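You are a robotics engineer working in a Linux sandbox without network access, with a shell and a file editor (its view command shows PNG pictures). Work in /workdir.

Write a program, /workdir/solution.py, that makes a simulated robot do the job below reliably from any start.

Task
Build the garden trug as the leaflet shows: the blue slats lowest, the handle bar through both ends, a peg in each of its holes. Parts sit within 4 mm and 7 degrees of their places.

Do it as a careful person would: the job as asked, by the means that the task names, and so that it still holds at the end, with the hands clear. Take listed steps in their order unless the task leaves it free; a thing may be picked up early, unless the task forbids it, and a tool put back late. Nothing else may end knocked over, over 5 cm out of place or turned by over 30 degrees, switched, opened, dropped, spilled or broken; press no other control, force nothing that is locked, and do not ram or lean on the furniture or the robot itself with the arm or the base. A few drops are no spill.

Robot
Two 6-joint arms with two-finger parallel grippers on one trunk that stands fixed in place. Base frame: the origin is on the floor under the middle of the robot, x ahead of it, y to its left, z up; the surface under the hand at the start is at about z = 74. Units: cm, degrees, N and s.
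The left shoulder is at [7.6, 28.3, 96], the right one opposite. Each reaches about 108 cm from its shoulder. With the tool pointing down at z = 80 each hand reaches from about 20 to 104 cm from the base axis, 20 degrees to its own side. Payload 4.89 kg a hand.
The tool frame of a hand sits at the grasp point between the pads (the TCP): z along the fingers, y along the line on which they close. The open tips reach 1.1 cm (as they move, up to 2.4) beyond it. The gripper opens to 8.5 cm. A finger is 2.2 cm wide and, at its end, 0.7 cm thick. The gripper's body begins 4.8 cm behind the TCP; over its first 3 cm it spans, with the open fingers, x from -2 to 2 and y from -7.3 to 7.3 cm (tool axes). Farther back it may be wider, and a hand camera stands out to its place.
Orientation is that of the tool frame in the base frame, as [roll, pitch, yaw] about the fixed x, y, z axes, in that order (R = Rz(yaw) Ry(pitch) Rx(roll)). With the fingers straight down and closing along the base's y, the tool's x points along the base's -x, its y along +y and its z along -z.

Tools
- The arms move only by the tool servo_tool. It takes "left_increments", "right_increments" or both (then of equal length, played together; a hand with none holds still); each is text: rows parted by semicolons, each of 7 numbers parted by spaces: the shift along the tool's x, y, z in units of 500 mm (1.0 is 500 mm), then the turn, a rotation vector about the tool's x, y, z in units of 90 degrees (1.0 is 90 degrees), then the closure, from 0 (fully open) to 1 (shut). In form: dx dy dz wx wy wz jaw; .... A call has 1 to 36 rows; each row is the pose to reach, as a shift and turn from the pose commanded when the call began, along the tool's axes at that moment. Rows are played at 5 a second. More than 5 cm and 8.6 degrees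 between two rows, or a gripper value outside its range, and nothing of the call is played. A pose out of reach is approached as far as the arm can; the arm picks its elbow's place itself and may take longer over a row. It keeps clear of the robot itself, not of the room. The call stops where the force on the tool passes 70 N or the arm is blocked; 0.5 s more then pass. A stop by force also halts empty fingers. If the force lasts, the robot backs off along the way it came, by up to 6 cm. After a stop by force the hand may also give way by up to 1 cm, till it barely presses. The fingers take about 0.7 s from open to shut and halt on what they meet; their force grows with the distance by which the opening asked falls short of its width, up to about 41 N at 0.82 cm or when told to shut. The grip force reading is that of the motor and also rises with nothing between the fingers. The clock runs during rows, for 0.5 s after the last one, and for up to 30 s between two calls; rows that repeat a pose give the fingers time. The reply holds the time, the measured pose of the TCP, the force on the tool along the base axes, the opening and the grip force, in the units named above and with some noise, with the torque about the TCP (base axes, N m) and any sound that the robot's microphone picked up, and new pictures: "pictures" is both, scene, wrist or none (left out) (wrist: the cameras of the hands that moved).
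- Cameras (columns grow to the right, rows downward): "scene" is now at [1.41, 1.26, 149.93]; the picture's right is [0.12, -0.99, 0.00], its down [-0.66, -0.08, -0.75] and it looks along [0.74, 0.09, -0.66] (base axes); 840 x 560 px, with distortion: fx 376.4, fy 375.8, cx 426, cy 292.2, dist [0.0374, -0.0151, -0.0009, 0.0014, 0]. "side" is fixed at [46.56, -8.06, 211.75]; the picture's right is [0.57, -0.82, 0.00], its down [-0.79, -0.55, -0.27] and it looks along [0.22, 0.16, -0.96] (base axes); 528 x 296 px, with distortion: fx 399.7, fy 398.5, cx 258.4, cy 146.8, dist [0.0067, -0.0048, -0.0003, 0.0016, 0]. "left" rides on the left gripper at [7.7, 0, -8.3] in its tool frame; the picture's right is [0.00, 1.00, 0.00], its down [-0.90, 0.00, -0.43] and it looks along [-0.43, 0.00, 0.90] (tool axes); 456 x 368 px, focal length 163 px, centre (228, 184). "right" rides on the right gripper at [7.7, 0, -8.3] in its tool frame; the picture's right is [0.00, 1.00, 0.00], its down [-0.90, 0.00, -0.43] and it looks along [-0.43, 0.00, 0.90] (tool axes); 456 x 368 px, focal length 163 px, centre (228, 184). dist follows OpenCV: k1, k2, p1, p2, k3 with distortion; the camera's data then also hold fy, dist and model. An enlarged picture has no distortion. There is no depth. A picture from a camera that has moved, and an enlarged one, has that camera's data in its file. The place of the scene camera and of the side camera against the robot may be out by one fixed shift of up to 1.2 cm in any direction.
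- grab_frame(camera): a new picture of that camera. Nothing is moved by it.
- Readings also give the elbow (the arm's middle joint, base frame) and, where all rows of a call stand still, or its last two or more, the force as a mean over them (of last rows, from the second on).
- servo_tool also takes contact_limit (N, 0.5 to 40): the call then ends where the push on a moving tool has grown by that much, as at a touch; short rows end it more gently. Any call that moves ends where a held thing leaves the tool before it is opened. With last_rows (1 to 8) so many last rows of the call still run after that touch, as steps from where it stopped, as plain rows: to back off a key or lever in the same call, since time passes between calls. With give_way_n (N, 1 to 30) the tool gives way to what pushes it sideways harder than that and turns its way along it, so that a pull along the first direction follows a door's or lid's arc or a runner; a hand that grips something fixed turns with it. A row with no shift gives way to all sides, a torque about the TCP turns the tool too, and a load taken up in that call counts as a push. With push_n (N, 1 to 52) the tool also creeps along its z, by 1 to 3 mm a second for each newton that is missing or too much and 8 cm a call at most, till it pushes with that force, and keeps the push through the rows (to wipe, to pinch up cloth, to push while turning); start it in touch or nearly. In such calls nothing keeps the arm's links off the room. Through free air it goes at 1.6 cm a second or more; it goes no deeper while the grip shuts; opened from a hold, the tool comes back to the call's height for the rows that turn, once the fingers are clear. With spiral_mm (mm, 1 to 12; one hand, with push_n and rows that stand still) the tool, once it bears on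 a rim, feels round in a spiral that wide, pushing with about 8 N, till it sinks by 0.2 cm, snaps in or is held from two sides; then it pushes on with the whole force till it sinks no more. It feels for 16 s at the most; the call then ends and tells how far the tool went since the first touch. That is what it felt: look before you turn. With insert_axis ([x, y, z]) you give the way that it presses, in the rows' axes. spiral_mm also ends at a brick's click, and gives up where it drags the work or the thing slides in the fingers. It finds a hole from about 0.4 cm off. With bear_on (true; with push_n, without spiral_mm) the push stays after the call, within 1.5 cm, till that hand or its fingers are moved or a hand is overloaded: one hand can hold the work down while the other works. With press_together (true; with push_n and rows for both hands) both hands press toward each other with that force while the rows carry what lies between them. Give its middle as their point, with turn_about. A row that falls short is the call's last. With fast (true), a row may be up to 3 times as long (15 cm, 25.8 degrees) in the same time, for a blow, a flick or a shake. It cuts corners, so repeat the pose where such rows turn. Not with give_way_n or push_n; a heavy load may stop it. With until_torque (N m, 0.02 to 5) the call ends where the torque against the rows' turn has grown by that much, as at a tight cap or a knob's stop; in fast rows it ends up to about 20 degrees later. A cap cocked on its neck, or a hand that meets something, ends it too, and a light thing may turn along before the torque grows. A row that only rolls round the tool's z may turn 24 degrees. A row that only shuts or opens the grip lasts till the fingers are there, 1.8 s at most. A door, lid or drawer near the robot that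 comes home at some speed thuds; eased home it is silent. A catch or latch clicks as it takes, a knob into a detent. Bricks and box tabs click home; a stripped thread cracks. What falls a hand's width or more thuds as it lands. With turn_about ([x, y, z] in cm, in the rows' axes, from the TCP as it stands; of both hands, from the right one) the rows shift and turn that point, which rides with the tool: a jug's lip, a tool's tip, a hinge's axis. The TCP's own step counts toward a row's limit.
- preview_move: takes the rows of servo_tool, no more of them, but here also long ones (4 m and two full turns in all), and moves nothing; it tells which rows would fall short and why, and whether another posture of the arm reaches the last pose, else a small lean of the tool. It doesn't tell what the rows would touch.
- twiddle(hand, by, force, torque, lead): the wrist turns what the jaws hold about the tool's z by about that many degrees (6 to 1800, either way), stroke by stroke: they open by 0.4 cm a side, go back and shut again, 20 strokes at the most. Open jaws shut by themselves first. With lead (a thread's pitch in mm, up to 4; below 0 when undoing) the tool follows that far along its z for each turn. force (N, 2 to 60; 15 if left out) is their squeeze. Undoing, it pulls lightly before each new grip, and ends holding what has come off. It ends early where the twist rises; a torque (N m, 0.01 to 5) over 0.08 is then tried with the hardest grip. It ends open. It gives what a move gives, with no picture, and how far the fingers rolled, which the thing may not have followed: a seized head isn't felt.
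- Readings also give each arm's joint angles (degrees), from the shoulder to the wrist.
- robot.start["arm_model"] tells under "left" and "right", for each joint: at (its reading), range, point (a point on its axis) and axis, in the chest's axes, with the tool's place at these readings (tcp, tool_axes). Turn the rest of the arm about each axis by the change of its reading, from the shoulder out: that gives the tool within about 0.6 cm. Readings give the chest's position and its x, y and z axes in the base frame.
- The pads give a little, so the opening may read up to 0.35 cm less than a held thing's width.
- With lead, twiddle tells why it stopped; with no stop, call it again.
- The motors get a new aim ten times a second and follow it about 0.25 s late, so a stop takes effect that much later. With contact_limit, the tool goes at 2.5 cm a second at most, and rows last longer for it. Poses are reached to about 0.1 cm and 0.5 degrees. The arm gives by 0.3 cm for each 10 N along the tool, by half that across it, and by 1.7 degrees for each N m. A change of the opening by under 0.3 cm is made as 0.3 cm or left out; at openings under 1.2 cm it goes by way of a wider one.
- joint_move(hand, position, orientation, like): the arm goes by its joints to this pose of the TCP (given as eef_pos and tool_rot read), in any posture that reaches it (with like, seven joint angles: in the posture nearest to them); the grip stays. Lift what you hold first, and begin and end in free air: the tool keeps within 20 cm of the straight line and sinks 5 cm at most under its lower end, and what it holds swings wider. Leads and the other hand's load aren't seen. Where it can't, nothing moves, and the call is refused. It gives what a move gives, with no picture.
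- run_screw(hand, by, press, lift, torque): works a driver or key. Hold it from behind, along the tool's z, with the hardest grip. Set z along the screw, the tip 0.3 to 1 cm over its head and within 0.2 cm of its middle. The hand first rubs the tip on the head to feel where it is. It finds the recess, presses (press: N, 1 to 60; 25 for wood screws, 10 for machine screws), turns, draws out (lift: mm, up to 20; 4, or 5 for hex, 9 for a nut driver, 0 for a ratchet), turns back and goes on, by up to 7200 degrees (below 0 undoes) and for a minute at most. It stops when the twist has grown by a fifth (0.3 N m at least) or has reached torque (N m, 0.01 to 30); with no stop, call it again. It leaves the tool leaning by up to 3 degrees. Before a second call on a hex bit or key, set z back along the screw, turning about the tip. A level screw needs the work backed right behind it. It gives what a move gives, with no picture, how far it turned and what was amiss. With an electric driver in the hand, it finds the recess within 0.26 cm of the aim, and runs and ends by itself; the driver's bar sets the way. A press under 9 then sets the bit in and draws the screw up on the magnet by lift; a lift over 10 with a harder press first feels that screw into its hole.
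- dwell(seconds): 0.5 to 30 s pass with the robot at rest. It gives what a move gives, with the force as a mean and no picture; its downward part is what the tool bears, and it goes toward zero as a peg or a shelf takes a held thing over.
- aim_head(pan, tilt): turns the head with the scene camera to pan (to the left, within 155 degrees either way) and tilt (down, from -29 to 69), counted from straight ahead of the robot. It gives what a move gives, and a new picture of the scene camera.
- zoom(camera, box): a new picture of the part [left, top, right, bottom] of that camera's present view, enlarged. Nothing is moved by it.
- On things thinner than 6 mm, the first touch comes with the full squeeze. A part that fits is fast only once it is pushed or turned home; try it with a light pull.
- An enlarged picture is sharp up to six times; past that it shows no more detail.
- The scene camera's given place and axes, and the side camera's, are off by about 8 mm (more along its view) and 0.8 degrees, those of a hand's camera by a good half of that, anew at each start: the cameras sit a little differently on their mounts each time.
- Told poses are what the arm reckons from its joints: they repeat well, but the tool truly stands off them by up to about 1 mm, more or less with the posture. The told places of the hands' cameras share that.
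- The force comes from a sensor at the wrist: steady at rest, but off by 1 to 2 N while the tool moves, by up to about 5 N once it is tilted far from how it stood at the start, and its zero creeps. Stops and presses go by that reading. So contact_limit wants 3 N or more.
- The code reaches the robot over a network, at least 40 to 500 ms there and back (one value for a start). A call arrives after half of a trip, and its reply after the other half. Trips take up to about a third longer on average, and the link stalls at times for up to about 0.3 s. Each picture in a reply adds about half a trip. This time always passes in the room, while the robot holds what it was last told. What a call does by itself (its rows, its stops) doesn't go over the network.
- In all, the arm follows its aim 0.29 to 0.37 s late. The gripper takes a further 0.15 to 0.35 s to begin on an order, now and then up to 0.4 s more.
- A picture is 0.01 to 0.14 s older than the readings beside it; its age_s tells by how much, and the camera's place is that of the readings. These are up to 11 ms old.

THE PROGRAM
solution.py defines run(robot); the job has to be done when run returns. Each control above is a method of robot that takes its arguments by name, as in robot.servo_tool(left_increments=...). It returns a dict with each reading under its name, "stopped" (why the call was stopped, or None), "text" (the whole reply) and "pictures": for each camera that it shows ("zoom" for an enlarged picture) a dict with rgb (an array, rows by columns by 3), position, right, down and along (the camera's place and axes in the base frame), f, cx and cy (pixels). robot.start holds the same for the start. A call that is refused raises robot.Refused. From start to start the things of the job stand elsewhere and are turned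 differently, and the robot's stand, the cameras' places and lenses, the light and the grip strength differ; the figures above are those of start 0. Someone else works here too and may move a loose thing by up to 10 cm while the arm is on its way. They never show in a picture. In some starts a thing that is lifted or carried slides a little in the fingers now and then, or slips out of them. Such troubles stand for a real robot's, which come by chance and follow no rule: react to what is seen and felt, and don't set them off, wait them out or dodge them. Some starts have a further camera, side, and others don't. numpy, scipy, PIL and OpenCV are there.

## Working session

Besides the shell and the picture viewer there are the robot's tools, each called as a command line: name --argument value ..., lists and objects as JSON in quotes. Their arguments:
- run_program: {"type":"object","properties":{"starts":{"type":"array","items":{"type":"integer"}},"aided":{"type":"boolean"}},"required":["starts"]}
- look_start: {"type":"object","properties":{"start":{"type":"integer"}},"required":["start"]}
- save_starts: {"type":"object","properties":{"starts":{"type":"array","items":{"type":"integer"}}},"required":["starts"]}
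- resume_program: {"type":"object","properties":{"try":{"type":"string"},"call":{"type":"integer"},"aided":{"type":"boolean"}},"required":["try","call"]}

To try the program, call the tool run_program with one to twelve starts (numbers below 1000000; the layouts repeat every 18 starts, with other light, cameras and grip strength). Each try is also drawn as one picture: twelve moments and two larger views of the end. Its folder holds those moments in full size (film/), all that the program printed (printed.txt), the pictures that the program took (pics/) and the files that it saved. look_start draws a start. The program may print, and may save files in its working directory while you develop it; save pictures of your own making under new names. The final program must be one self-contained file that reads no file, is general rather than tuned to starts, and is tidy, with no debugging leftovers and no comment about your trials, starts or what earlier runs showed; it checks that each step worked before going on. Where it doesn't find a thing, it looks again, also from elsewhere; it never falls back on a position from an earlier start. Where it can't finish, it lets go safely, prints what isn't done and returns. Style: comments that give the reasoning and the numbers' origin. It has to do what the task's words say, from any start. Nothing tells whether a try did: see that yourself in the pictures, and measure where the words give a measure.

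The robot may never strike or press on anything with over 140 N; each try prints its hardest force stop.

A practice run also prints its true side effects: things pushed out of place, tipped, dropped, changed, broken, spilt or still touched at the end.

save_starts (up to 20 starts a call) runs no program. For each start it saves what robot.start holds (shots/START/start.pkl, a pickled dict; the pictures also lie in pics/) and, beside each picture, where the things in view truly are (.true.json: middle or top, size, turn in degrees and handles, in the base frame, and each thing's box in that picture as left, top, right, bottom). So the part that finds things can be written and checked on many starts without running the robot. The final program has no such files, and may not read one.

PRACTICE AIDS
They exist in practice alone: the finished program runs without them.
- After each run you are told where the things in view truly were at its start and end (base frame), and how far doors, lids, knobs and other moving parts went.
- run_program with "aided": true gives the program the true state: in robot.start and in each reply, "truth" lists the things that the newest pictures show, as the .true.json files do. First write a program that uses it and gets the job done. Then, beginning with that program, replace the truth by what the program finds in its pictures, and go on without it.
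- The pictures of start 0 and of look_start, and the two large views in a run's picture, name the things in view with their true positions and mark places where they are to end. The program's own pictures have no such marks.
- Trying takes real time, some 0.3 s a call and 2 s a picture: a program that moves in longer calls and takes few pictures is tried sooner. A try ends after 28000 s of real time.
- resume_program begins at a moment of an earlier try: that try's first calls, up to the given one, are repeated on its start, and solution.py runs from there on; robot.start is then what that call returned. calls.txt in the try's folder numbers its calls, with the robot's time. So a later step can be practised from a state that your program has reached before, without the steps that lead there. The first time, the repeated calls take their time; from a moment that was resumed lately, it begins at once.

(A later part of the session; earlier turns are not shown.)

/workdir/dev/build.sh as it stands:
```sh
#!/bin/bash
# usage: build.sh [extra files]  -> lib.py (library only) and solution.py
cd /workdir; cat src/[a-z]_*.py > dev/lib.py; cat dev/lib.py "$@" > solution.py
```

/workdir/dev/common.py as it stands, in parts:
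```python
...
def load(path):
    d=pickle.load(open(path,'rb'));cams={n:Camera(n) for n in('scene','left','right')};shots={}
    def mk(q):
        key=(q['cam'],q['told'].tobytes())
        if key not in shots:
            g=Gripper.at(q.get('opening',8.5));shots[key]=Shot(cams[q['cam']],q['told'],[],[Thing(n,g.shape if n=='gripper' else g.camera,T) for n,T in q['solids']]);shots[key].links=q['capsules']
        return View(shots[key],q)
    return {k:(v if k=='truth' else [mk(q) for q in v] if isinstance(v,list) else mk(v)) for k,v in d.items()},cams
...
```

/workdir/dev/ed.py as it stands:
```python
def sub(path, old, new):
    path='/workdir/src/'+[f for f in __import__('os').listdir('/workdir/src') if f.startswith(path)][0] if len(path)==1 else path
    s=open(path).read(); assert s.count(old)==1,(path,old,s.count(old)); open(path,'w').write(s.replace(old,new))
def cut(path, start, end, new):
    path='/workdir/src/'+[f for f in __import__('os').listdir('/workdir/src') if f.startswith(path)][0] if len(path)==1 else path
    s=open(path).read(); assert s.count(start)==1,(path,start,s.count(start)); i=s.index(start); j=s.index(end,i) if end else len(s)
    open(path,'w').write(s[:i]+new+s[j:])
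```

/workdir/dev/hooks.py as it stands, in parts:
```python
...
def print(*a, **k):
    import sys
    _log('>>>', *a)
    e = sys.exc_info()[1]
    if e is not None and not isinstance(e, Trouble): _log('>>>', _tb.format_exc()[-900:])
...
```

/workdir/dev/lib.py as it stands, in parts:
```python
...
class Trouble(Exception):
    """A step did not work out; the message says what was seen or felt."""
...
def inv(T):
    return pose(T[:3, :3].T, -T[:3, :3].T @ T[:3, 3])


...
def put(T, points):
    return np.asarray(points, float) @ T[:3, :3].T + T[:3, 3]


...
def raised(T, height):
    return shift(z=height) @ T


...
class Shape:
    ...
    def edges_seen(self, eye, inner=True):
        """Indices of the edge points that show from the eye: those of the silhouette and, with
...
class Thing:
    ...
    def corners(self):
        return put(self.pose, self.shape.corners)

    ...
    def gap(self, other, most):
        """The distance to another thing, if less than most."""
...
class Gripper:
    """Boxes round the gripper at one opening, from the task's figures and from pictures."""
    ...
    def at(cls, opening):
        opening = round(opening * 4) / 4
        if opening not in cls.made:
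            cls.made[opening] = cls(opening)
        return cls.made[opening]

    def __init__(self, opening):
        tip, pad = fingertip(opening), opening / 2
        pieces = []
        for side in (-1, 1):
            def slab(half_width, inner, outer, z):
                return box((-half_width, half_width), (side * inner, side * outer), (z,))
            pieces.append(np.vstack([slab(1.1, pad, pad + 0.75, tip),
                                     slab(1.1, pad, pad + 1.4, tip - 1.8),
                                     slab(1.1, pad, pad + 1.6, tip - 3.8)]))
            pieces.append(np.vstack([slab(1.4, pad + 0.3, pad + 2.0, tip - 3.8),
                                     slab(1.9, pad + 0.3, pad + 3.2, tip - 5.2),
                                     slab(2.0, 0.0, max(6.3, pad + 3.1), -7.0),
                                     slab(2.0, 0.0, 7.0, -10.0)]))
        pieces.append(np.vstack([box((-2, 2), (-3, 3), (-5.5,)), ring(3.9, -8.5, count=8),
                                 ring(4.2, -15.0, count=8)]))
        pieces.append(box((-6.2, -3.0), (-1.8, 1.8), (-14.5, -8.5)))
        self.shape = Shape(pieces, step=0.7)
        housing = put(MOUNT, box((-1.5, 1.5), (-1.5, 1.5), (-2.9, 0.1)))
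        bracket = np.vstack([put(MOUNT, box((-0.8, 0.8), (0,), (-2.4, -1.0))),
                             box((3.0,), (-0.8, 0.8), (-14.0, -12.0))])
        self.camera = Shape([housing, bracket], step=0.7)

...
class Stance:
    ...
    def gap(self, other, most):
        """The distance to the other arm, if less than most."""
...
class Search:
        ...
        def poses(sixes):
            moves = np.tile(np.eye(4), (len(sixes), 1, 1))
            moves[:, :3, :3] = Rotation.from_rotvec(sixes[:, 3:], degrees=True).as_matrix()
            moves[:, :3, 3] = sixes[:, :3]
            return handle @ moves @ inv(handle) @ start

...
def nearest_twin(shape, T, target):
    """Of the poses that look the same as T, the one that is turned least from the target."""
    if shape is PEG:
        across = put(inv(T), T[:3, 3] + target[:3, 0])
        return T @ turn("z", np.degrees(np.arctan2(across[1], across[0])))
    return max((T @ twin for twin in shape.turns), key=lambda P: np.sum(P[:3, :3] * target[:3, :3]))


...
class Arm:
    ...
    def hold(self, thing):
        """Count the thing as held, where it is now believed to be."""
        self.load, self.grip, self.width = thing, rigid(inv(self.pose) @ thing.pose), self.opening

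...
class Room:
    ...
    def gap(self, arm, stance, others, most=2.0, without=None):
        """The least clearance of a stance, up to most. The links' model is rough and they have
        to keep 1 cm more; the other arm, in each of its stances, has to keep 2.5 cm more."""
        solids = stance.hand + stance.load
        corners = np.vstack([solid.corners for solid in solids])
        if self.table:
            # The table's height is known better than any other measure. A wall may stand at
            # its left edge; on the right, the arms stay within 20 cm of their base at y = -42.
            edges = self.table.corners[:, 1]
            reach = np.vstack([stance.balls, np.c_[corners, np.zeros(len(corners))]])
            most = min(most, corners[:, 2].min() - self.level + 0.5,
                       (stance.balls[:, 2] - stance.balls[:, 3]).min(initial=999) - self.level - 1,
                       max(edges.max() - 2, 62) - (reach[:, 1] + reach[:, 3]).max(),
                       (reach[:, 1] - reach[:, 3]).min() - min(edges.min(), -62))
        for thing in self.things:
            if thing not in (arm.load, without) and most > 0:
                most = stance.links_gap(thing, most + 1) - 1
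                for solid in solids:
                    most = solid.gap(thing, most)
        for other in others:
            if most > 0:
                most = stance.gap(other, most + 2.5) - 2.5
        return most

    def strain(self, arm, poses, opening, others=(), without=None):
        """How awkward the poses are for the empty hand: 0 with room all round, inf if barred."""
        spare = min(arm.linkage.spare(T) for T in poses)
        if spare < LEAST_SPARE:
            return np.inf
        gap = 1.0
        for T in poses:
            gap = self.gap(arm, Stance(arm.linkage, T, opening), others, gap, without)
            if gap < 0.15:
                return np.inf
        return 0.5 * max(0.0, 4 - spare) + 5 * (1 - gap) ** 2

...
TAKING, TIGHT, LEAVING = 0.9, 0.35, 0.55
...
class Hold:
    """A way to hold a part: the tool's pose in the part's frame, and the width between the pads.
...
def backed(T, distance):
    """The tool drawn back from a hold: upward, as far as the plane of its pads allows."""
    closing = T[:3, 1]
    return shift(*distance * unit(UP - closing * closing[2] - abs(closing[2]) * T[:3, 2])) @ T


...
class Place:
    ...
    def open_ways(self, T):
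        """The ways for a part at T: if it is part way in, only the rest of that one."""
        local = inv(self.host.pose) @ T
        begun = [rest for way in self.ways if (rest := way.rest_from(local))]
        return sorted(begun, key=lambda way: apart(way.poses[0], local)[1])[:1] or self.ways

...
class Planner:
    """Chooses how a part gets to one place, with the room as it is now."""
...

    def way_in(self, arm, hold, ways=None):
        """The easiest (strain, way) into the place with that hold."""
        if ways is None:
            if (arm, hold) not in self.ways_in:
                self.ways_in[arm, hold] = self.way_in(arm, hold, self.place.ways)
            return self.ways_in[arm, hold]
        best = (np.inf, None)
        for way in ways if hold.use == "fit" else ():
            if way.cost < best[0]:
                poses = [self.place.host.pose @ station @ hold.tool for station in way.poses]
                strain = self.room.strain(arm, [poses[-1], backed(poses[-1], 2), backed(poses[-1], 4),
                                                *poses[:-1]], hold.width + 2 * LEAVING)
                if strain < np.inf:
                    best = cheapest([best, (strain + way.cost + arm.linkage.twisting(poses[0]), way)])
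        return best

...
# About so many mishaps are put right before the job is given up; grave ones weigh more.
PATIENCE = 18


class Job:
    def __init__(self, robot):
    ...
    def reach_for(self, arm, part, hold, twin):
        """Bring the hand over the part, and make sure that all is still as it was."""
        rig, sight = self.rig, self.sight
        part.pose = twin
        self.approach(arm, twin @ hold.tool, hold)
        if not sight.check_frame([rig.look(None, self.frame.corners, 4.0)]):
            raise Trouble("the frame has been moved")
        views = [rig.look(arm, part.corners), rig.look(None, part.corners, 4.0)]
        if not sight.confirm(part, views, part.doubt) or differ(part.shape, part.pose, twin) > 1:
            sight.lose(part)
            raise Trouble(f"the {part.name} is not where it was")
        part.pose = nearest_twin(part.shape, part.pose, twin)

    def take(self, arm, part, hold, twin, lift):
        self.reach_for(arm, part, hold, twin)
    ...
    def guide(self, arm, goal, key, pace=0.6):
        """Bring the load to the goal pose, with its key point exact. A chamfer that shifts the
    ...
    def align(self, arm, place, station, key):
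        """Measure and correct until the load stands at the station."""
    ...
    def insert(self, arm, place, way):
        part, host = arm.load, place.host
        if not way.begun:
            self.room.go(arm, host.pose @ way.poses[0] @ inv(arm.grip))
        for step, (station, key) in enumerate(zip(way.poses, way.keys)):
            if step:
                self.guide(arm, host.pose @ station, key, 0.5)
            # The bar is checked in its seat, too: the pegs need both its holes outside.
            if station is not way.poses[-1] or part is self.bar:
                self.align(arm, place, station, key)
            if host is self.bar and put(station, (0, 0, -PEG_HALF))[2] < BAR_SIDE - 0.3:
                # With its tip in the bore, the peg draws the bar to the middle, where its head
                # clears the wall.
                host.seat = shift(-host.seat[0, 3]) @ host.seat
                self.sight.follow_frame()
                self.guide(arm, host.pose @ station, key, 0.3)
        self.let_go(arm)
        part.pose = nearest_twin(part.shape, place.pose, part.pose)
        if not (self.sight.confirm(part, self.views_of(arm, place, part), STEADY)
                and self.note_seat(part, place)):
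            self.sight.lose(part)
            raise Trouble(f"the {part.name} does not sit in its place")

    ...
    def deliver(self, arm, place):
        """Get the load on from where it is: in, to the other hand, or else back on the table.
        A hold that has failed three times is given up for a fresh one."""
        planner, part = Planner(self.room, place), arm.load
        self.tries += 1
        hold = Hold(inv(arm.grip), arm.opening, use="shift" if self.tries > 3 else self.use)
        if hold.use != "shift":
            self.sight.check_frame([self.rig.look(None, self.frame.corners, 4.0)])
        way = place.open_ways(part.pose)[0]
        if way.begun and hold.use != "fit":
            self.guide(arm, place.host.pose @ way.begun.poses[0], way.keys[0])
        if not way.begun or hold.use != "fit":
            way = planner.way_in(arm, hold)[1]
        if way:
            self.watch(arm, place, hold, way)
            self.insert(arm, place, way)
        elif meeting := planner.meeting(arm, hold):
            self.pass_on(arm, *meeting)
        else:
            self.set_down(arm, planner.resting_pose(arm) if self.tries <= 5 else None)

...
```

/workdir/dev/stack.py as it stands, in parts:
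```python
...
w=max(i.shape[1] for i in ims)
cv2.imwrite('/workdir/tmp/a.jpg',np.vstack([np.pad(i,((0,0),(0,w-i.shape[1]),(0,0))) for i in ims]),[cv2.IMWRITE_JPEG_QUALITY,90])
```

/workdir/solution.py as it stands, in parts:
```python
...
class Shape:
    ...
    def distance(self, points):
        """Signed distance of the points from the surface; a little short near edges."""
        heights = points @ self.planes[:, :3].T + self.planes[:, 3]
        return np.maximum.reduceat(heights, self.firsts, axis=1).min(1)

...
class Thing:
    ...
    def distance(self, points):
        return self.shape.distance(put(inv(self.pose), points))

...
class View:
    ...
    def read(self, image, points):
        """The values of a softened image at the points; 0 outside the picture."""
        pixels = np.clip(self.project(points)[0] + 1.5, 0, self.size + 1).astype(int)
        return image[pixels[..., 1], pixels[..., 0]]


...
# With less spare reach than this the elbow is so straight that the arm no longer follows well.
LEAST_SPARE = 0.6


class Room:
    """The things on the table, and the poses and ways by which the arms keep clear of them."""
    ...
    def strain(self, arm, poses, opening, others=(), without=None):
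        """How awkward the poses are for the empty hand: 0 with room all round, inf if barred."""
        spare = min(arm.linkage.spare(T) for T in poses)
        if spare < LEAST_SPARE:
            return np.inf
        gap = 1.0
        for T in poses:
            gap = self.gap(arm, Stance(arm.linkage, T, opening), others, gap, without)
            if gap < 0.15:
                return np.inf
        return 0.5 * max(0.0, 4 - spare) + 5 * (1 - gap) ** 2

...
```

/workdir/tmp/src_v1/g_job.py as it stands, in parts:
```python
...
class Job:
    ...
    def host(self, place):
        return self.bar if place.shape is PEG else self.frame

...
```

run_program --starts '[0]' --aided true

```text
start 0: the program ran to its end; ended at 118 s after 48 calls; force stops 0; side effects: none; picture: runs/014_start0/film.png
truly, at the start (base frame, cm): trug frame middle [80.7, 17.1, 83.0], turned -92.0 degrees; side slat middle [79.6, 47.5, 76.5], turned -90.0 degrees; side slat middle [79.6, -7.5, 76.5], turned -90.0 degrees; side slat middle [84.4, 47.5, 76.5], turned -90.0 degrees; side slat middle [84.4, -7.5, 76.5], turned -90.0 degrees; handle bar middle [70.3, 17.7, 75.0], turned -90.0 degrees; locking peg middle [87.6, -3.5, 76.5], turned -131.0 degrees; locking peg middle [90.6, 8.0, 76.5], turned 162.0 degrees
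truly, at the end (base frame, cm): trug frame middle [80.7, 17.1, 83.0], turned -92.0 degrees; side slat middle [79.6, 47.5, 76.5], turned -90.0 degrees; side slat middle [79.6, -7.5, 76.5], turned -90.0 degrees; side slat middle [84.4, 47.5, 76.5], turned -90.0 degrees; side slat middle [84.4, -7.5, 76.5], turned -90.0 degrees; handle bar middle [70.3, 17.7, 75.0], turned -90.0 degrees; locking peg middle [87.6, -3.5, 76.5], turned -131.0 degrees; locking peg middle [90.6, 8.0, 76.5], turned 162.0 degrees
```

```bash
cd /workdir/dev; cat > t_hand.py <<'E'
from world import *
D=pickle.load(open('/workdir/runs/014_start0/hand.pkl','rb'));ims=[]
for T,o,C,f,c,rgb in D:
    k=1.0;im=np.ascontiguousarray(rgb[:,:,::-1]).astype(np.uint8)
    im=(255*(im/255.)**0.6).astype(np.uint8)
    g=Gripper.at(o)
    for s in (g.shape,g.camera):
        X=put(inv(C)@T,s.points[s.edges_seen(put(inv(T),C[:3,3]))])
        for u in c+f*X[:,:2]/X[:,2:]: cv2.circle(im,tuple(np.round(u*8).astype(int)),9,(0,255,255),-1,cv2.LINE_AA,3)
    ims.append(im);print(o,im.shape,put(inv(T),C[:3,3]))
while len(ims)%2: ims.append(ims[0]*0)
cv2.imwrite('/workdir/tmp/a.jpg',np.vstack([np.hstack(ims[i:i+2]) for i in range(0,len(ims),2)]),[1,92])
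E
python3 t_hand.py
```

```text
0.92 (564, 840, 3) [-6.3 61.1 -8. ]
0.92 (564, 840, 3) [61.1  6.4 -7.8]
2.52 (564, 840, 3) [61.1  6.4 -7.8]
2.52 (564, 840, 3) [  6.2 -61.1  -8.2]
5.52 (564, 840, 3) [  6.2 -61.1  -8.2]
5.52 (564, 840, 3) [61.1  6.3 -7.9]
```

View /workdir/tmp/a.jpg

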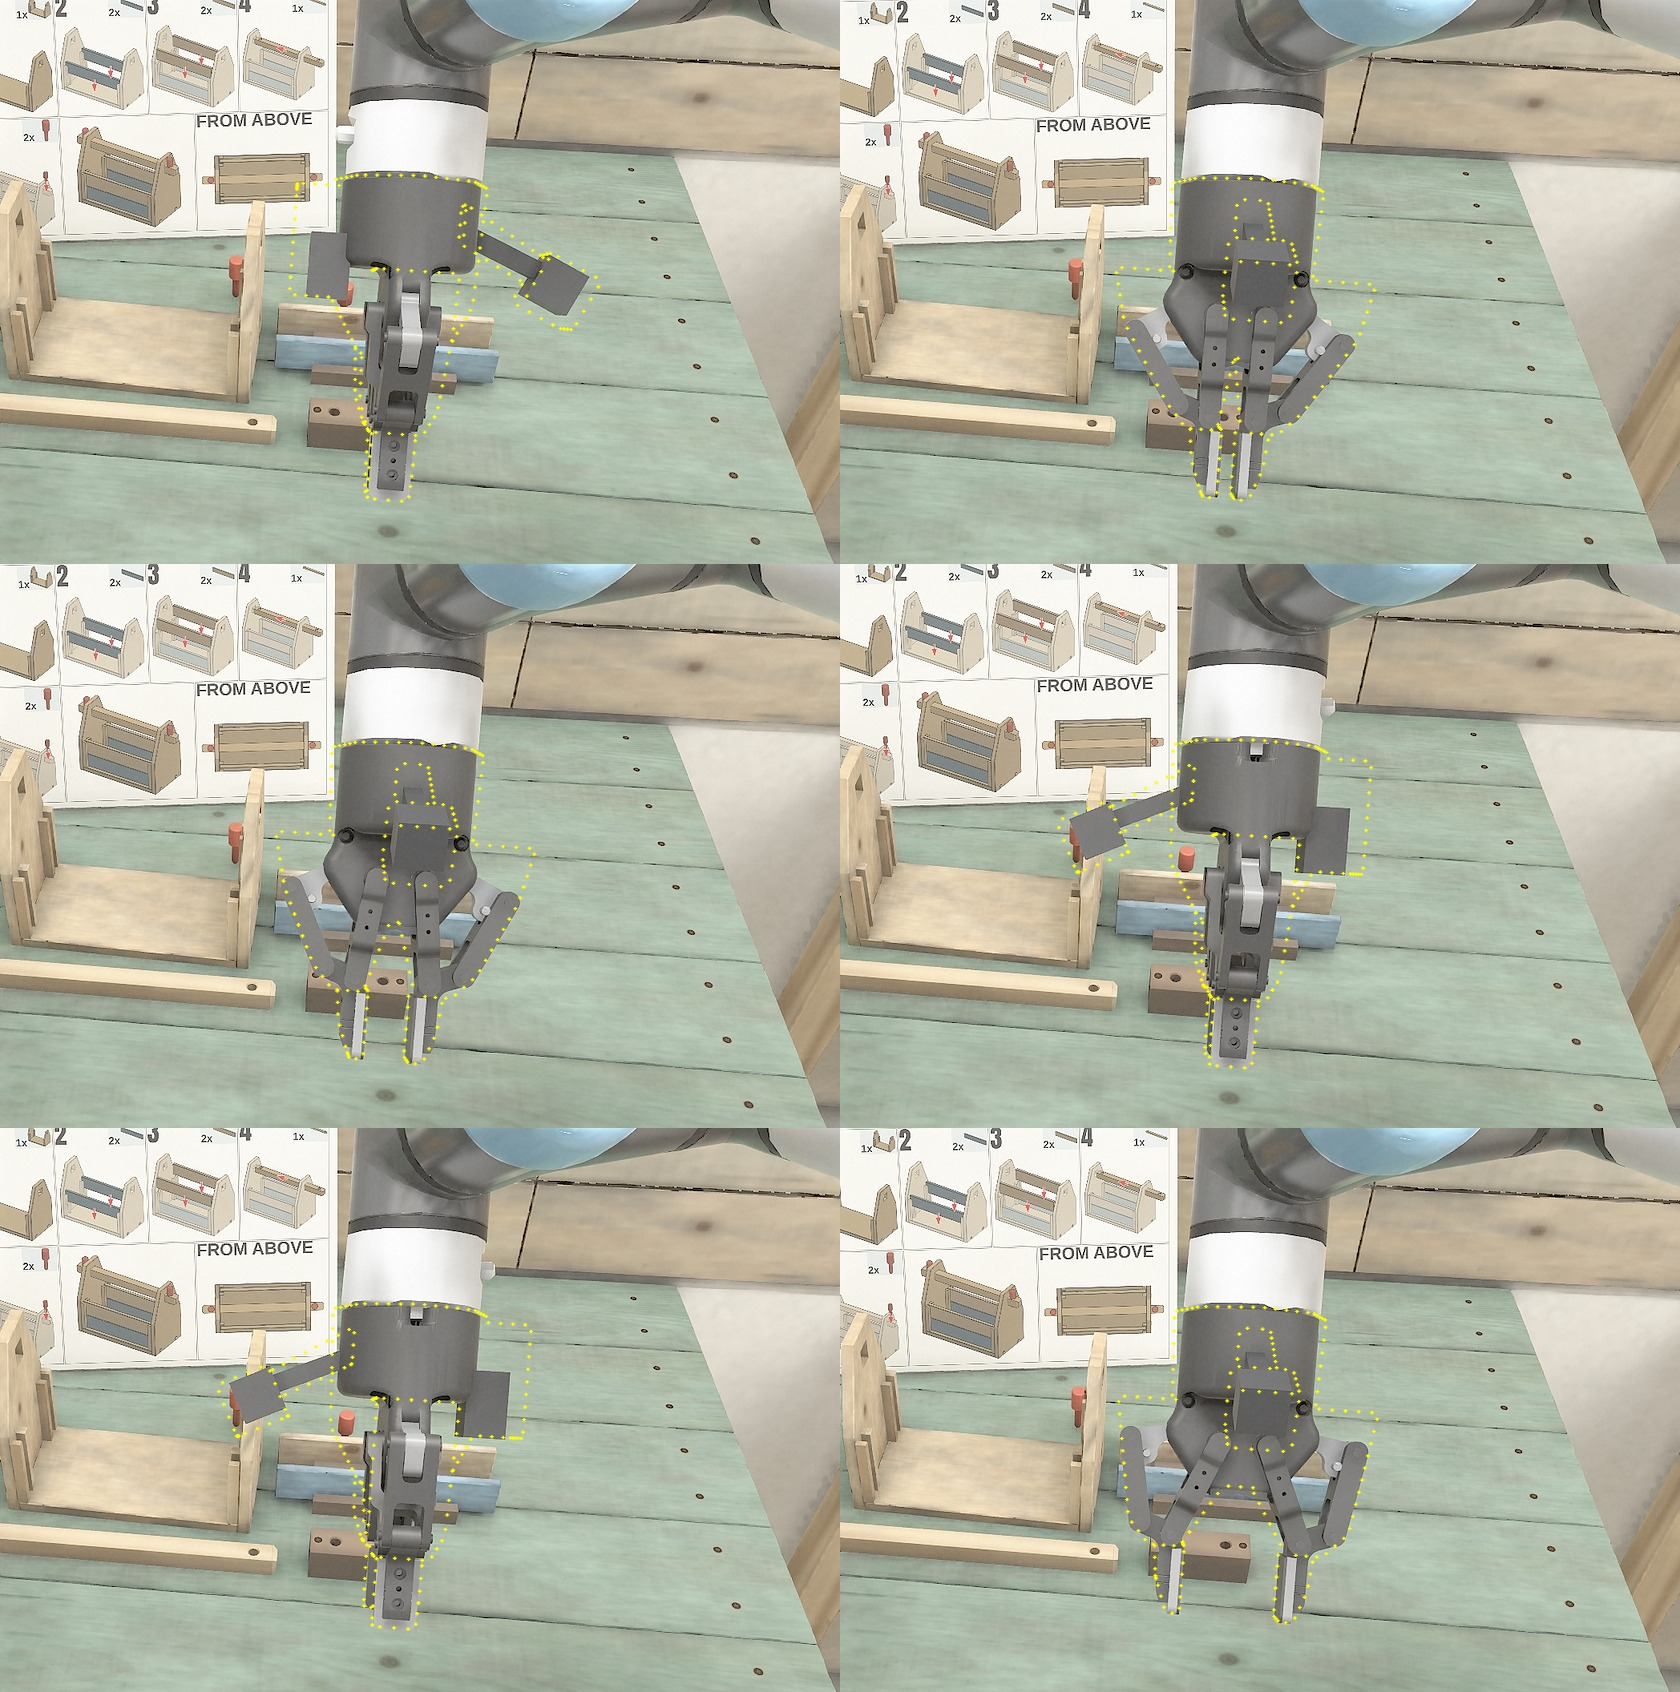

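```bash
cd /workdir/dev; cat > e7.py <<'E'
from ed import *
sub('b','slab(2.0, 0.0, max(6.3, pad + 3.1), -7.0)','slab(2.0, 0.0, max(6.5, pad + 3.1), -6.5)')
sub('e','''    def strain(self, arm, poses, opening, others=(), without=None):''','''    def strain(self, arm, poses, opening, others=(), without=None, least=0.15):''')
sub('e','''            if gap < 0.15:
''','''            if gap < least:
''')
sub('e','''            if thing not in (arm.load, without) and most > 0:''','''            if thing not in (arm.load, without) and most > -1:''')
sub('g','''    def way_in(self, arm, hold, ways=None):
        """The easiest (strain, way) into the place with that hold."""''','''    def way_in(self, arm, hold, ways=None, least=0.15):
        """The easiest (strain, way) into the place with that hold, and at least that gap."""''')
sub('g','''                strain = self.room.strain(arm, [poses[-1], backed(poses[-1], 2), backed(poses[-1], 4),
                                                *poses[:-1]], hold.width + 2 * LEAVING)
''','''                poses += [backed(poses[-1], 2), backed(poses[-1], 4)]
                strain = self.room.strain(arm, poses[::-1], hold.width + 2 * LEAVING, least=least)
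''')
sub('h','''        way = place.open_ways(part.pose)[0]
        if way.begun and hold.use != "fit":
            self.guide(arm, place.host.pose @ way.begun.poses[0], way.keys[0])
        if not way.begun or hold.use != "fit":
            way = planner.way_in(arm, hold)[1]
        if way:
''','''        ways = place.open_ways(part.pose)
        way = planner.way_in(arm, hold, ways, GRAZING)[1]
        if ways[0].begun and not way:
            self.guide(arm, place.host.pose @ ways[0].begun.poses[0], ways[0].keys[0])
        if way:
''')
sub('h','''                self.align(arm, place, station, key)
''','''                self.align(arm, place, station, key)
            # If the part has swung between the pads, the hand now leans and needs other room.
            if not step and not Planner(self.room, place).way_in(arm, Hold(inv(arm.grip), arm.opening),
                                                                 [way], GRAZING)[1]:
                raise Trouble(f"the {part.name} has shifted so that the hand has no room")
''')
sub('h','''PATIENCE = 18
''','''PATIENCE = 18
# The hand's model is a little too large. Once a part is held, it may overlap by this much.
GRAZING = -0.2
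''')
sub('h','''        part.pose = nearest_twin(part.shape, part.pose, twin)

''','''        # Heights show least well from above, but the part does not reach into the table.
        sunk = max(0.0, self.room.level - part.corners[:, 2].min())
        part.pose = raised(nearest_twin(part.shape, part.pose, twin), sunk)

''')
E
python3 e7.py; ./build.sh; python3 t_plan.py 0 1 2 3 4 5 6 7 8 > ../tmp/p1a.txt & python3 t_plan.py 9 10 11 12 13 14 15 16 17 > ../tmp/p1b.txt; wait; cat ../tmp/p1?.txt
```

```text
0 [80.7 17.1] -92 ['4l', '5l', '4l', '6r', '2l', '6l', '9l'] 15
1 [86.  20.8] -112 ['5l', '7l', '5l', '14r>pass', '3r', '5l', '5r'] 22
2 [72.5 21.5] -92 ['4l', '5l', '4l', '4l', '3r', '4l', '5r'] 21
3 [81.8  5.7] -75 ['5l', '5r', '5l', '4r', '3l', '5r', '6l'] 32
4 [73.1 17.5] -93 ['4l', '5l', '4l', '4r', '2l', '5l', '5l'] 24
5 [78.7 16.1] -87 ['4l', '5l', '4l', '5r', '3l', '4l', '6l'] 26
6 [79.1 22. ] -90 ['4l', '5l', '4l', '7l', '3l', '6l', '5r'] 18
7 [74.  12.6] -93 ['4l', '4r', '4l', '4r', '3r', '4l', '6r'] 25
8 [75.9 13.6] -107 ['4l', '5r', '4l', '4r', '2l', '4l', '4r'] 31
9 [91.1 17.6] -83 ['12l', '14r>pass', '10l', '16r>pass', '3l', '7r', '5l'] 24
10 [82.   9.3] 96 ['5l', '5r', '5l', '5r', '3r', '5r', '20r>rest>4l'] 32
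11 [85.4 22.2] -89 ['5l', '5l', '4l', '8l', '3l', '6r', '4l'] 27
12 [74. 20.] -90 ['4l', '5l', '4l', '5l', '2l', '4l', '6l'] 22
13 [83.3 21.3] -92 ['5l', '7l', '4l', '10r', '3l', '7l', '5r'] 17
14 [86.4 22. ] -101 ['5l', '7l', '5l', '14r>pass', '4r', '4l', '5l'] 30
15 [79.5 10.9] -90 ['5l', '5r', '4l', '5r', '3r', '4l', '6r'] 24
16 [82.1 15.6] -76 ['4l', '6l', '4l', '7r', '2l', '6r', '5l'] 30
17 [79.8  9.3] -89 ['4l', '5r', '4l', '4r', '3l', '4r', '4l'] 33
```

```bash
cd /workdir/dev; cat > e8.py <<'E'
from ed import *
sub('e','without=None, least=0.15):','without=None, slack=0.0):')
sub('e','if gap < least:','if gap < LEAST_GAP - slack:')
sub('e','if spare < LEAST_SPARE:','if spare < LEAST_SPARE - slack:')
sub('e','''LEAST_SPARE = 0.6
''','''LEAST_SPARE = 0.6
# The hand's model, which is a little too large, is planned to pass things at this distance.
LEAST_GAP = 0.15
''')
sub('g','''ways=None, least=0.15):
        """The easiest (strain, way) into the place with that hold, and at least that gap."""''','''ways=None, slack=0.0):
        """The easiest (strain, way) into the place with that hold."""''')
sub('g','least=least)','slack=slack)')
sub('h','''# The hand's model is a little too large. Once a part is held, it may overlap by this much.
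GRAZING = -0.2
''','''# A real grip is never quite the planned one, so it may fall short of the plan's margins.
GRIP_SLACK = 0.35
''')
sub('h','ways, GRAZING)[1]','ways, GRIP_SLACK)[1]')
sub('h','''            if not step and not Planner(self.room, place).way_in(arm, Hold(inv(arm.grip), arm.opening),
                                                                 [way], GRAZING)[1]:
''','''            hold = Hold(inv(arm.grip), arm.opening)
            if not step and not Planner(self.room, place).way_in(arm, hold, [way], GRIP_SLACK)[1]:
''')
E
python3 e8.py; ./build.sh dev/debug.py dev/hooks.py; python3 -c "import ast;ast.parse(open('/workdir/solution.py').read())"
```

```text
(no output)
```

run_program --starts '[27,34,35,24,20,37,46,50,41,45]'

```text
start 27: the program ran to its end; ended at 873 s after 412 calls; force stops 0; side effects: none; picture: runs/015_start27/film.png
truly, at the start (base frame, cm): trug frame middle [91.1, 17.6, 83.0], turned -83.0 degrees; side slat middle [89.6, 47.5, 76.5], turned -90.0 degrees; side slat middle [89.6, -7.5, 76.5], turned -90.0 degrees; side slat middle [94.4, 47.5, 76.5], turned -90.0 degrees; side slat middle [94.4, -7.5, 76.5], turned -90.0 degrees; handle bar middle [70.4, 22.8, 75.0], turned 84.0 degrees; locking peg middle [78.6, 15.5, 76.5], turned -129.0 degrees; locking peg middle [83.3, -13.5, 76.5], turned -171.0 degrees
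truly, at the end (base frame, cm): trug frame middle [91.1, 17.6, 83.0], turned -83.0 degrees; side slat middle [95.8, 18.3, 77.1], turned -83.0 degrees; side slat middle [86.4, 17.0, 77.1], turned 97.0 degrees; side slat middle [95.8, 18.2, 80.9], turned 98.0 degrees; side slat middle [86.5, 17.1, 80.9], turned -82.0 degrees; handle bar middle [91.1, 17.6, 88.9], turned 97.0 degrees; locking peg middle [89.4, 30.4, 89.6], turned 167.0 degrees; locking peg middle [92.8, 4.7, 89.6], turned -123.0 degrees
[100] >>> Trouble: the blue slat has shifted so that the hand has no room.
[114] >>> Trouble: the blue slat has shifted so that the hand has no room.
[187] >>> Trouble: the plain slat has shifted so that the hand has no room.

start 34: the program ran to its end; ended at 919 s after 375 calls; force stops 0; side effects: none; picture: runs/015_start34/film.png
truly, at the start (base frame, cm): trug frame middle [82.1, 15.6, 83.0], turned -76.0 degrees; side slat middle [79.6, 42.5, 76.5], turned -90.0 degrees; side slat middle [79.6, -12.5, 76.5], turned -90.0 degrees; side slat middle [84.4, 42.5, 76.5], turned -90.0 degrees; side slat middle [84.4, -12.5, 76.5], turned -90.0 degrees; handle bar middle [62.9, 22.9, 75.0], turned -86.0 degrees; locking peg middle [55.4, -8.7, 76.5], turned -165.0 degrees; locking peg middle [75.7, -24.2, 76.5], turned -14.0 degrees
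truly, at the end (base frame, cm): trug frame middle [82.1, 15.6, 83.0], turned -76.0 degrees; side slat middle [86.6, 16.7, 77.1], turned 104.0 degrees; side slat middle [77.5, 14.5, 77.1], turned 104.0 degrees; side slat middle [86.7, 16.7, 80.9], turned 104.0 degrees; side slat middle [77.6, 14.4, 80.9], turned 104.0 degrees; handle bar middle [82.0, 15.6, 88.9], turned 104.0 degrees; locking peg middle [85.1, 3.0, 89.6], turned 103.0 degrees; locking peg middle [78.9, 28.1, 89.6], turned -61.0 degrees
[178] >>> Trouble: the bar is not where it was.
[329] >>> Trouble: no hand can get at the blue slat.
[345] >>> Trouble: no hand can get at the blue slat.
[360] >>> Trouble: no hand can get at the blue slat.
[375] >>> Trouble: no hand can get at the blue slat.
[375] >>> Not done: a blue slat in its groove.

start 35: the program ran to its end; ended at 782 s after 350 calls; force stops 0; side effects: none; picture: runs/015_start35/film.png
truly, at the start (base frame, cm): trug frame middle [79.8, 9.3, 83.0], turned -89.0 degrees; side slat middle [79.6, 37.5, 76.5], turned -90.0 degrees; side slat middle [79.6, -17.5, 76.5], turned -90.0 degrees; side slat middle [84.4, 37.5, 76.5], turned -90.0 degrees; side slat middle [84.4, -17.5, 76.5], turned -90.0 degrees; handle bar middle [68.4, 9.0, 75.0], turned -90.0 degrees; locking peg middle [61.3, -18.6, 76.5], turned 44.0 degrees; locking peg middle [64.7, 0.8, 76.5], turned 78.0 degrees
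truly, at the end (base frame, cm): trug frame middle [79.7, 9.3, 83.0], turned -90.0 degrees; side slat middle [84.4, 9.3, 77.1], turned 90.0 degrees; side slat middle [75.0, 9.3, 77.1], turned 90.0 degrees; side slat middle [84.4, 9.4, 80.9], turned 91.0 degrees; side slat middle [75.0, 9.3, 80.9], turned -89.0 degrees; handle bar middle [79.8, 9.3, 88.9], turned 91.0 degrees; locking peg middle [79.9, -3.7, 89.6], turned 118.0 degrees; locking peg middle [79.6, 22.2, 89.6], turned -89.0 degrees
[267] >>> Trouble: the peg slipped out of the left hand.

start 24: the program ran to its end; ended at 863 s after 374 calls; force stops 0; side effects: none; picture: runs/015_start24/film.png
truly, at the start (base frame, cm): trug frame middle [79.1, 22.0, 83.0], turned -90.0 degrees; side slat middle [79.6, 47.5, 76.5], turned -90.0 degrees; side slat middle [79.6, -7.5, 76.5], turned -90.0 degrees; side slat middle [84.4, 47.5, 76.5], turned -90.0 degrees; side slat middle [84.4, -7.5, 76.5], turned -90.0 degrees; handle bar middle [66.3, 24.9, 75.0], turned -102.0 degrees; locking peg middle [91.5, -6.9, 76.5], turned -28.0 degrees; locking peg middle [89.6, 5.6, 76.5], turned 142.0 degrees
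truly, at the end (base frame, cm): trug frame middle [79.1, 22.0, 83.0], turned -90.0 degrees; side slat middle [83.7, 22.0, 77.1], turned 90.0 degrees; side slat middle [74.4, 22.0, 77.1], turned 90.0 degrees; side slat middle [83.8, 22.0, 80.9], turned 91.0 degrees; side slat middle [74.4, 22.0, 80.9], turned 90.0 degrees; handle bar middle [79.1, 22.0, 88.9], turned -90.0 degrees; locking peg middle [79.1, 9.0, 89.6], turned 47.0 degrees; locking peg middle [79.0, 34.9, 89.6], turned 12.0 degrees
[177] >>> Trouble: the bar slipped out of the left hand.
[206] >>> Trouble: the bar slipped out of the left hand.
[234] >>> Trouble: the bar slipped out of the left hand.

start 20: the program ran to its end; ended at 560 s after 289 calls; force stops 0; side effects: none; picture: runs/015_start20/film.png
truly, at the start (base frame, cm): trug frame middle [72.5, 21.5, 83.0], turned -92.0 degrees; side slat middle [69.6, 47.5, 76.5], turned -90.0 degrees; side slat middle [69.6, -7.5, 76.5], turned -90.0 degrees; side slat middle [74.4, 47.5, 76.5], turned -90.0 degrees; side slat middle [74.4, -7.5, 76.5], turned -90.0 degrees; handle bar middle [58.9, 19.3, 75.0], turned -102.0 degrees; locking peg middle [63.3, 41.6, 76.5], turned 113.0 degrees; locking peg middle [85.4, -4.6, 76.5], turned 110.0 degrees
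truly, at the end (base frame, cm): trug frame middle [76.3, 16.4, 83.0], turned -92.0 degrees; side slat middle [81.0, 16.3, 77.1], turned 88.0 degrees; side slat middle [71.5, 16.6, 77.1], turned -92.0 degrees; side slat middle [81.0, 16.3, 80.9], turned 88.0 degrees; side slat middle [71.7, 16.6, 80.9], turned -92.0 degrees; handle bar middle [76.2, 16.5, 88.9], turned -92.0 degrees; locking peg middle [76.7, 29.4, 89.6], turned -171.0 degrees; locking peg middle [75.7, 3.5, 89.6], turned -175.0 degrees
[ 17] >>> Trouble: the frame is not where it was.

start 37: the program ran to its end; ended at 602 s after 296 calls; force stops 0; side effects: none; picture: runs/015_start37/film.png
truly, at the start (base frame, cm): trug frame middle [86.0, 20.8, 83.0], turned -112.0 degrees; side slat middle [84.6, 47.5, 76.5], turned -90.0 degrees; side slat middle [84.6, -7.5, 76.5], turned -90.0 degrees; side slat middle [89.4, 47.5, 76.5], turned -90.0 degrees; side slat middle [89.4, -7.5, 76.5], turned -90.0 degrees; handle bar middle [65.8, 19.7, 75.0], turned -74.0 degrees; locking peg middle [95.0, -5.8, 76.5], turned -10.0 degrees; locking peg middle [66.4, -10.7, 76.5], turned 166.0 degrees
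truly, at the end (base frame, cm): trug frame middle [86.0, 20.8, 83.0], turned -112.0 degrees; side slat middle [90.3, 19.0, 77.1], turned 68.0 degrees; side slat middle [81.6, 22.6, 77.1], turned -112.0 degrees; side slat middle [90.3, 19.0, 80.9], turned -112.0 degrees; side slat middle [81.6, 22.5, 80.9], turned 68.0 degrees; handle bar middle [86.0, 20.8, 88.9], turned -112.0 degrees; locking peg middle [81.2, 8.8, 89.6], turned 47.0 degrees; locking peg middle [91.0, 32.9, 89.6], turned -98.0 degrees

start 46: the program ran to its end; ended at 697 s after 311 calls; force stops 0; side effects: none; picture: runs/015_start46/film.png
truly, at the start (base frame, cm): trug frame middle [82.0, 9.3, 83.0], turned 96.0 degrees; side slat middle [79.6, 37.5, 76.5], turned -90.0 degrees; side slat middle [79.6, -17.5, 76.5], turned -90.0 degrees; side slat middle [84.4, 37.5, 76.5], turned -90.0 degrees; side slat middle [84.4, -17.5, 76.5], turned -90.0 degrees; handle bar middle [62.1, 5.8, 75.0], turned -61.0 degrees; locking peg middle [64.2, -15.2, 76.5], turned 6.0 degrees; locking peg middle [93.7, -17.1, 76.5], turned -36.0 degrees
truly, at the end (base frame, cm): trug frame middle [82.0, 9.3, 83.0], turned 96.0 degrees; side slat middle [86.7, 9.7, 77.1], turned -84.0 degrees; side slat middle [77.3, 8.7, 77.1], turned 96.0 degrees; side slat middle [86.6, 9.6, 80.9], turned 96.0 degrees; side slat middle [77.3, 8.8, 80.9], turned -84.0 degrees; handle bar middle [81.9, 9.3, 88.9], turned 96.0 degrees; locking peg middle [83.3, -3.7, 89.6], turned 84.0 degrees; locking peg middle [80.6, 22.1, 89.6], turned -100.0 degrees

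start 50: the program ran to its end; ended at 619 s after 287 calls; force stops 0; side effects: none; picture: runs/015_start50/film.png
truly, at the start (base frame, cm): trug frame middle [86.4, 22.0, 83.0], turned -101.0 degrees; side slat middle [84.6, 47.5, 76.5], turned -90.0 degrees; side slat middle [84.6, -7.5, 76.5], turned -90.0 degrees; side slat middle [89.4, 47.5, 76.5], turned -90.0 degrees; side slat middle [89.4, -7.5, 76.5], turned -90.0 degrees; handle bar middle [67.4, 30.5, 75.0], turned 98.0 degrees; locking peg middle [74.3, 21.7, 76.5], turned 32.0 degrees; locking peg middle [75.4, 3.8, 76.5], turned -93.0 degrees
truly, at the end (base frame, cm): trug frame middle [86.4, 22.0, 83.0], turned -101.0 degrees; side slat middle [91.1, 21.1, 77.1], turned -101.0 degrees; side slat middle [81.8, 23.0, 77.1], turned -102.0 degrees; side slat middle [91.0, 21.1, 80.9], turned -101.0 degrees; side slat middle [81.8, 22.9, 80.9], turned -101.0 degrees; handle bar middle [86.4, 22.0, 88.9], turned 79.0 degrees; locking peg middle [88.9, 34.7, 89.6], turned 112.0 degrees; locking peg middle [83.8, 9.3, 89.6], turned -178.0 degrees

start 41: the program ran to its end; ended at 628 s after 280 calls; force stops 0; side effects: none; picture: runs/015_start41/film.png
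truly, at the start (base frame, cm): trug frame middle [78.7, 16.1, 83.0], turned -87.0 degrees; side slat middle [74.6, 42.5, 76.5], turned -90.0 degrees; side slat middle [74.6, -12.5, 76.5], turned -90.0 degrees; side slat middle [79.4, 42.5, 76.5], turned -90.0 degrees; side slat middle [79.4, -12.5, 76.5], turned -90.0 degrees; handle bar middle [54.9, 21.4, 75.0], turned 88.0 degrees; locking peg middle [83.0, -4.7, 76.5], turned 93.0 degrees; locking peg middle [64.2, 8.3, 76.5], turned -134.0 degrees
truly, at the end (base frame, cm): trug frame middle [78.7, 16.0, 83.0], turned -87.0 degrees; side slat middle [83.4, 16.3, 77.1], turned 93.0 degrees; side slat middle [73.9, 15.8, 77.1], turned 93.0 degrees; side slat middle [83.4, 16.4, 80.9], turned 93.0 degrees; side slat middle [73.9, 15.8, 80.9], turned 93.0 degrees; handle bar middle [78.7, 16.1, 88.9], turned -87.0 degrees; locking peg middle [78.0, 29.0, 89.6], turned -23.0 degrees; locking peg middle [79.4, 3.1, 89.6], turned 155.0 degrees

start 45: the program ran to its end; ended at 703 s after 304 calls; force stops 0; side effects: none; picture: runs/015_start45/film.png
truly, at the start (base frame, cm): trug frame middle [91.1, 17.6, 83.0], turned -83.0 degrees; side slat middle [89.6, 47.5, 76.5], turned -90.0 degrees; side slat middle [89.6, -7.5, 76.5], turned -90.0 degrees; side slat middle [94.4, 47.5, 76.5], turned -90.0 degrees; side slat middle [94.4, -7.5, 76.5], turned -90.0 degrees; handle bar middle [70.4, 22.8, 75.0], turned 84.0 degrees; locking peg middle [78.6, 15.5, 76.5], turned -129.0 degrees; locking peg middle [83.3, -13.5, 76.5], turned -171.0 degrees
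truly, at the end (base frame, cm): trug frame middle [91.1, 17.7, 83.0], turned -82.0 degrees; side slat middle [95.8, 18.3, 77.1], turned -83.0 degrees; side slat middle [86.4, 17.1, 77.1], turned -82.0 degrees; side slat middle [95.7, 18.3, 80.9], turned 98.0 degrees; side slat middle [86.5, 17.1, 80.9], turned -83.0 degrees; handle bar middle [91.1, 17.6, 88.9], turned 98.0 degrees; locking peg middle [89.4, 30.5, 89.6], turned 166.0 degrees; locking peg middle [92.7, 4.7, 89.6], turned -121.0 degrees
```

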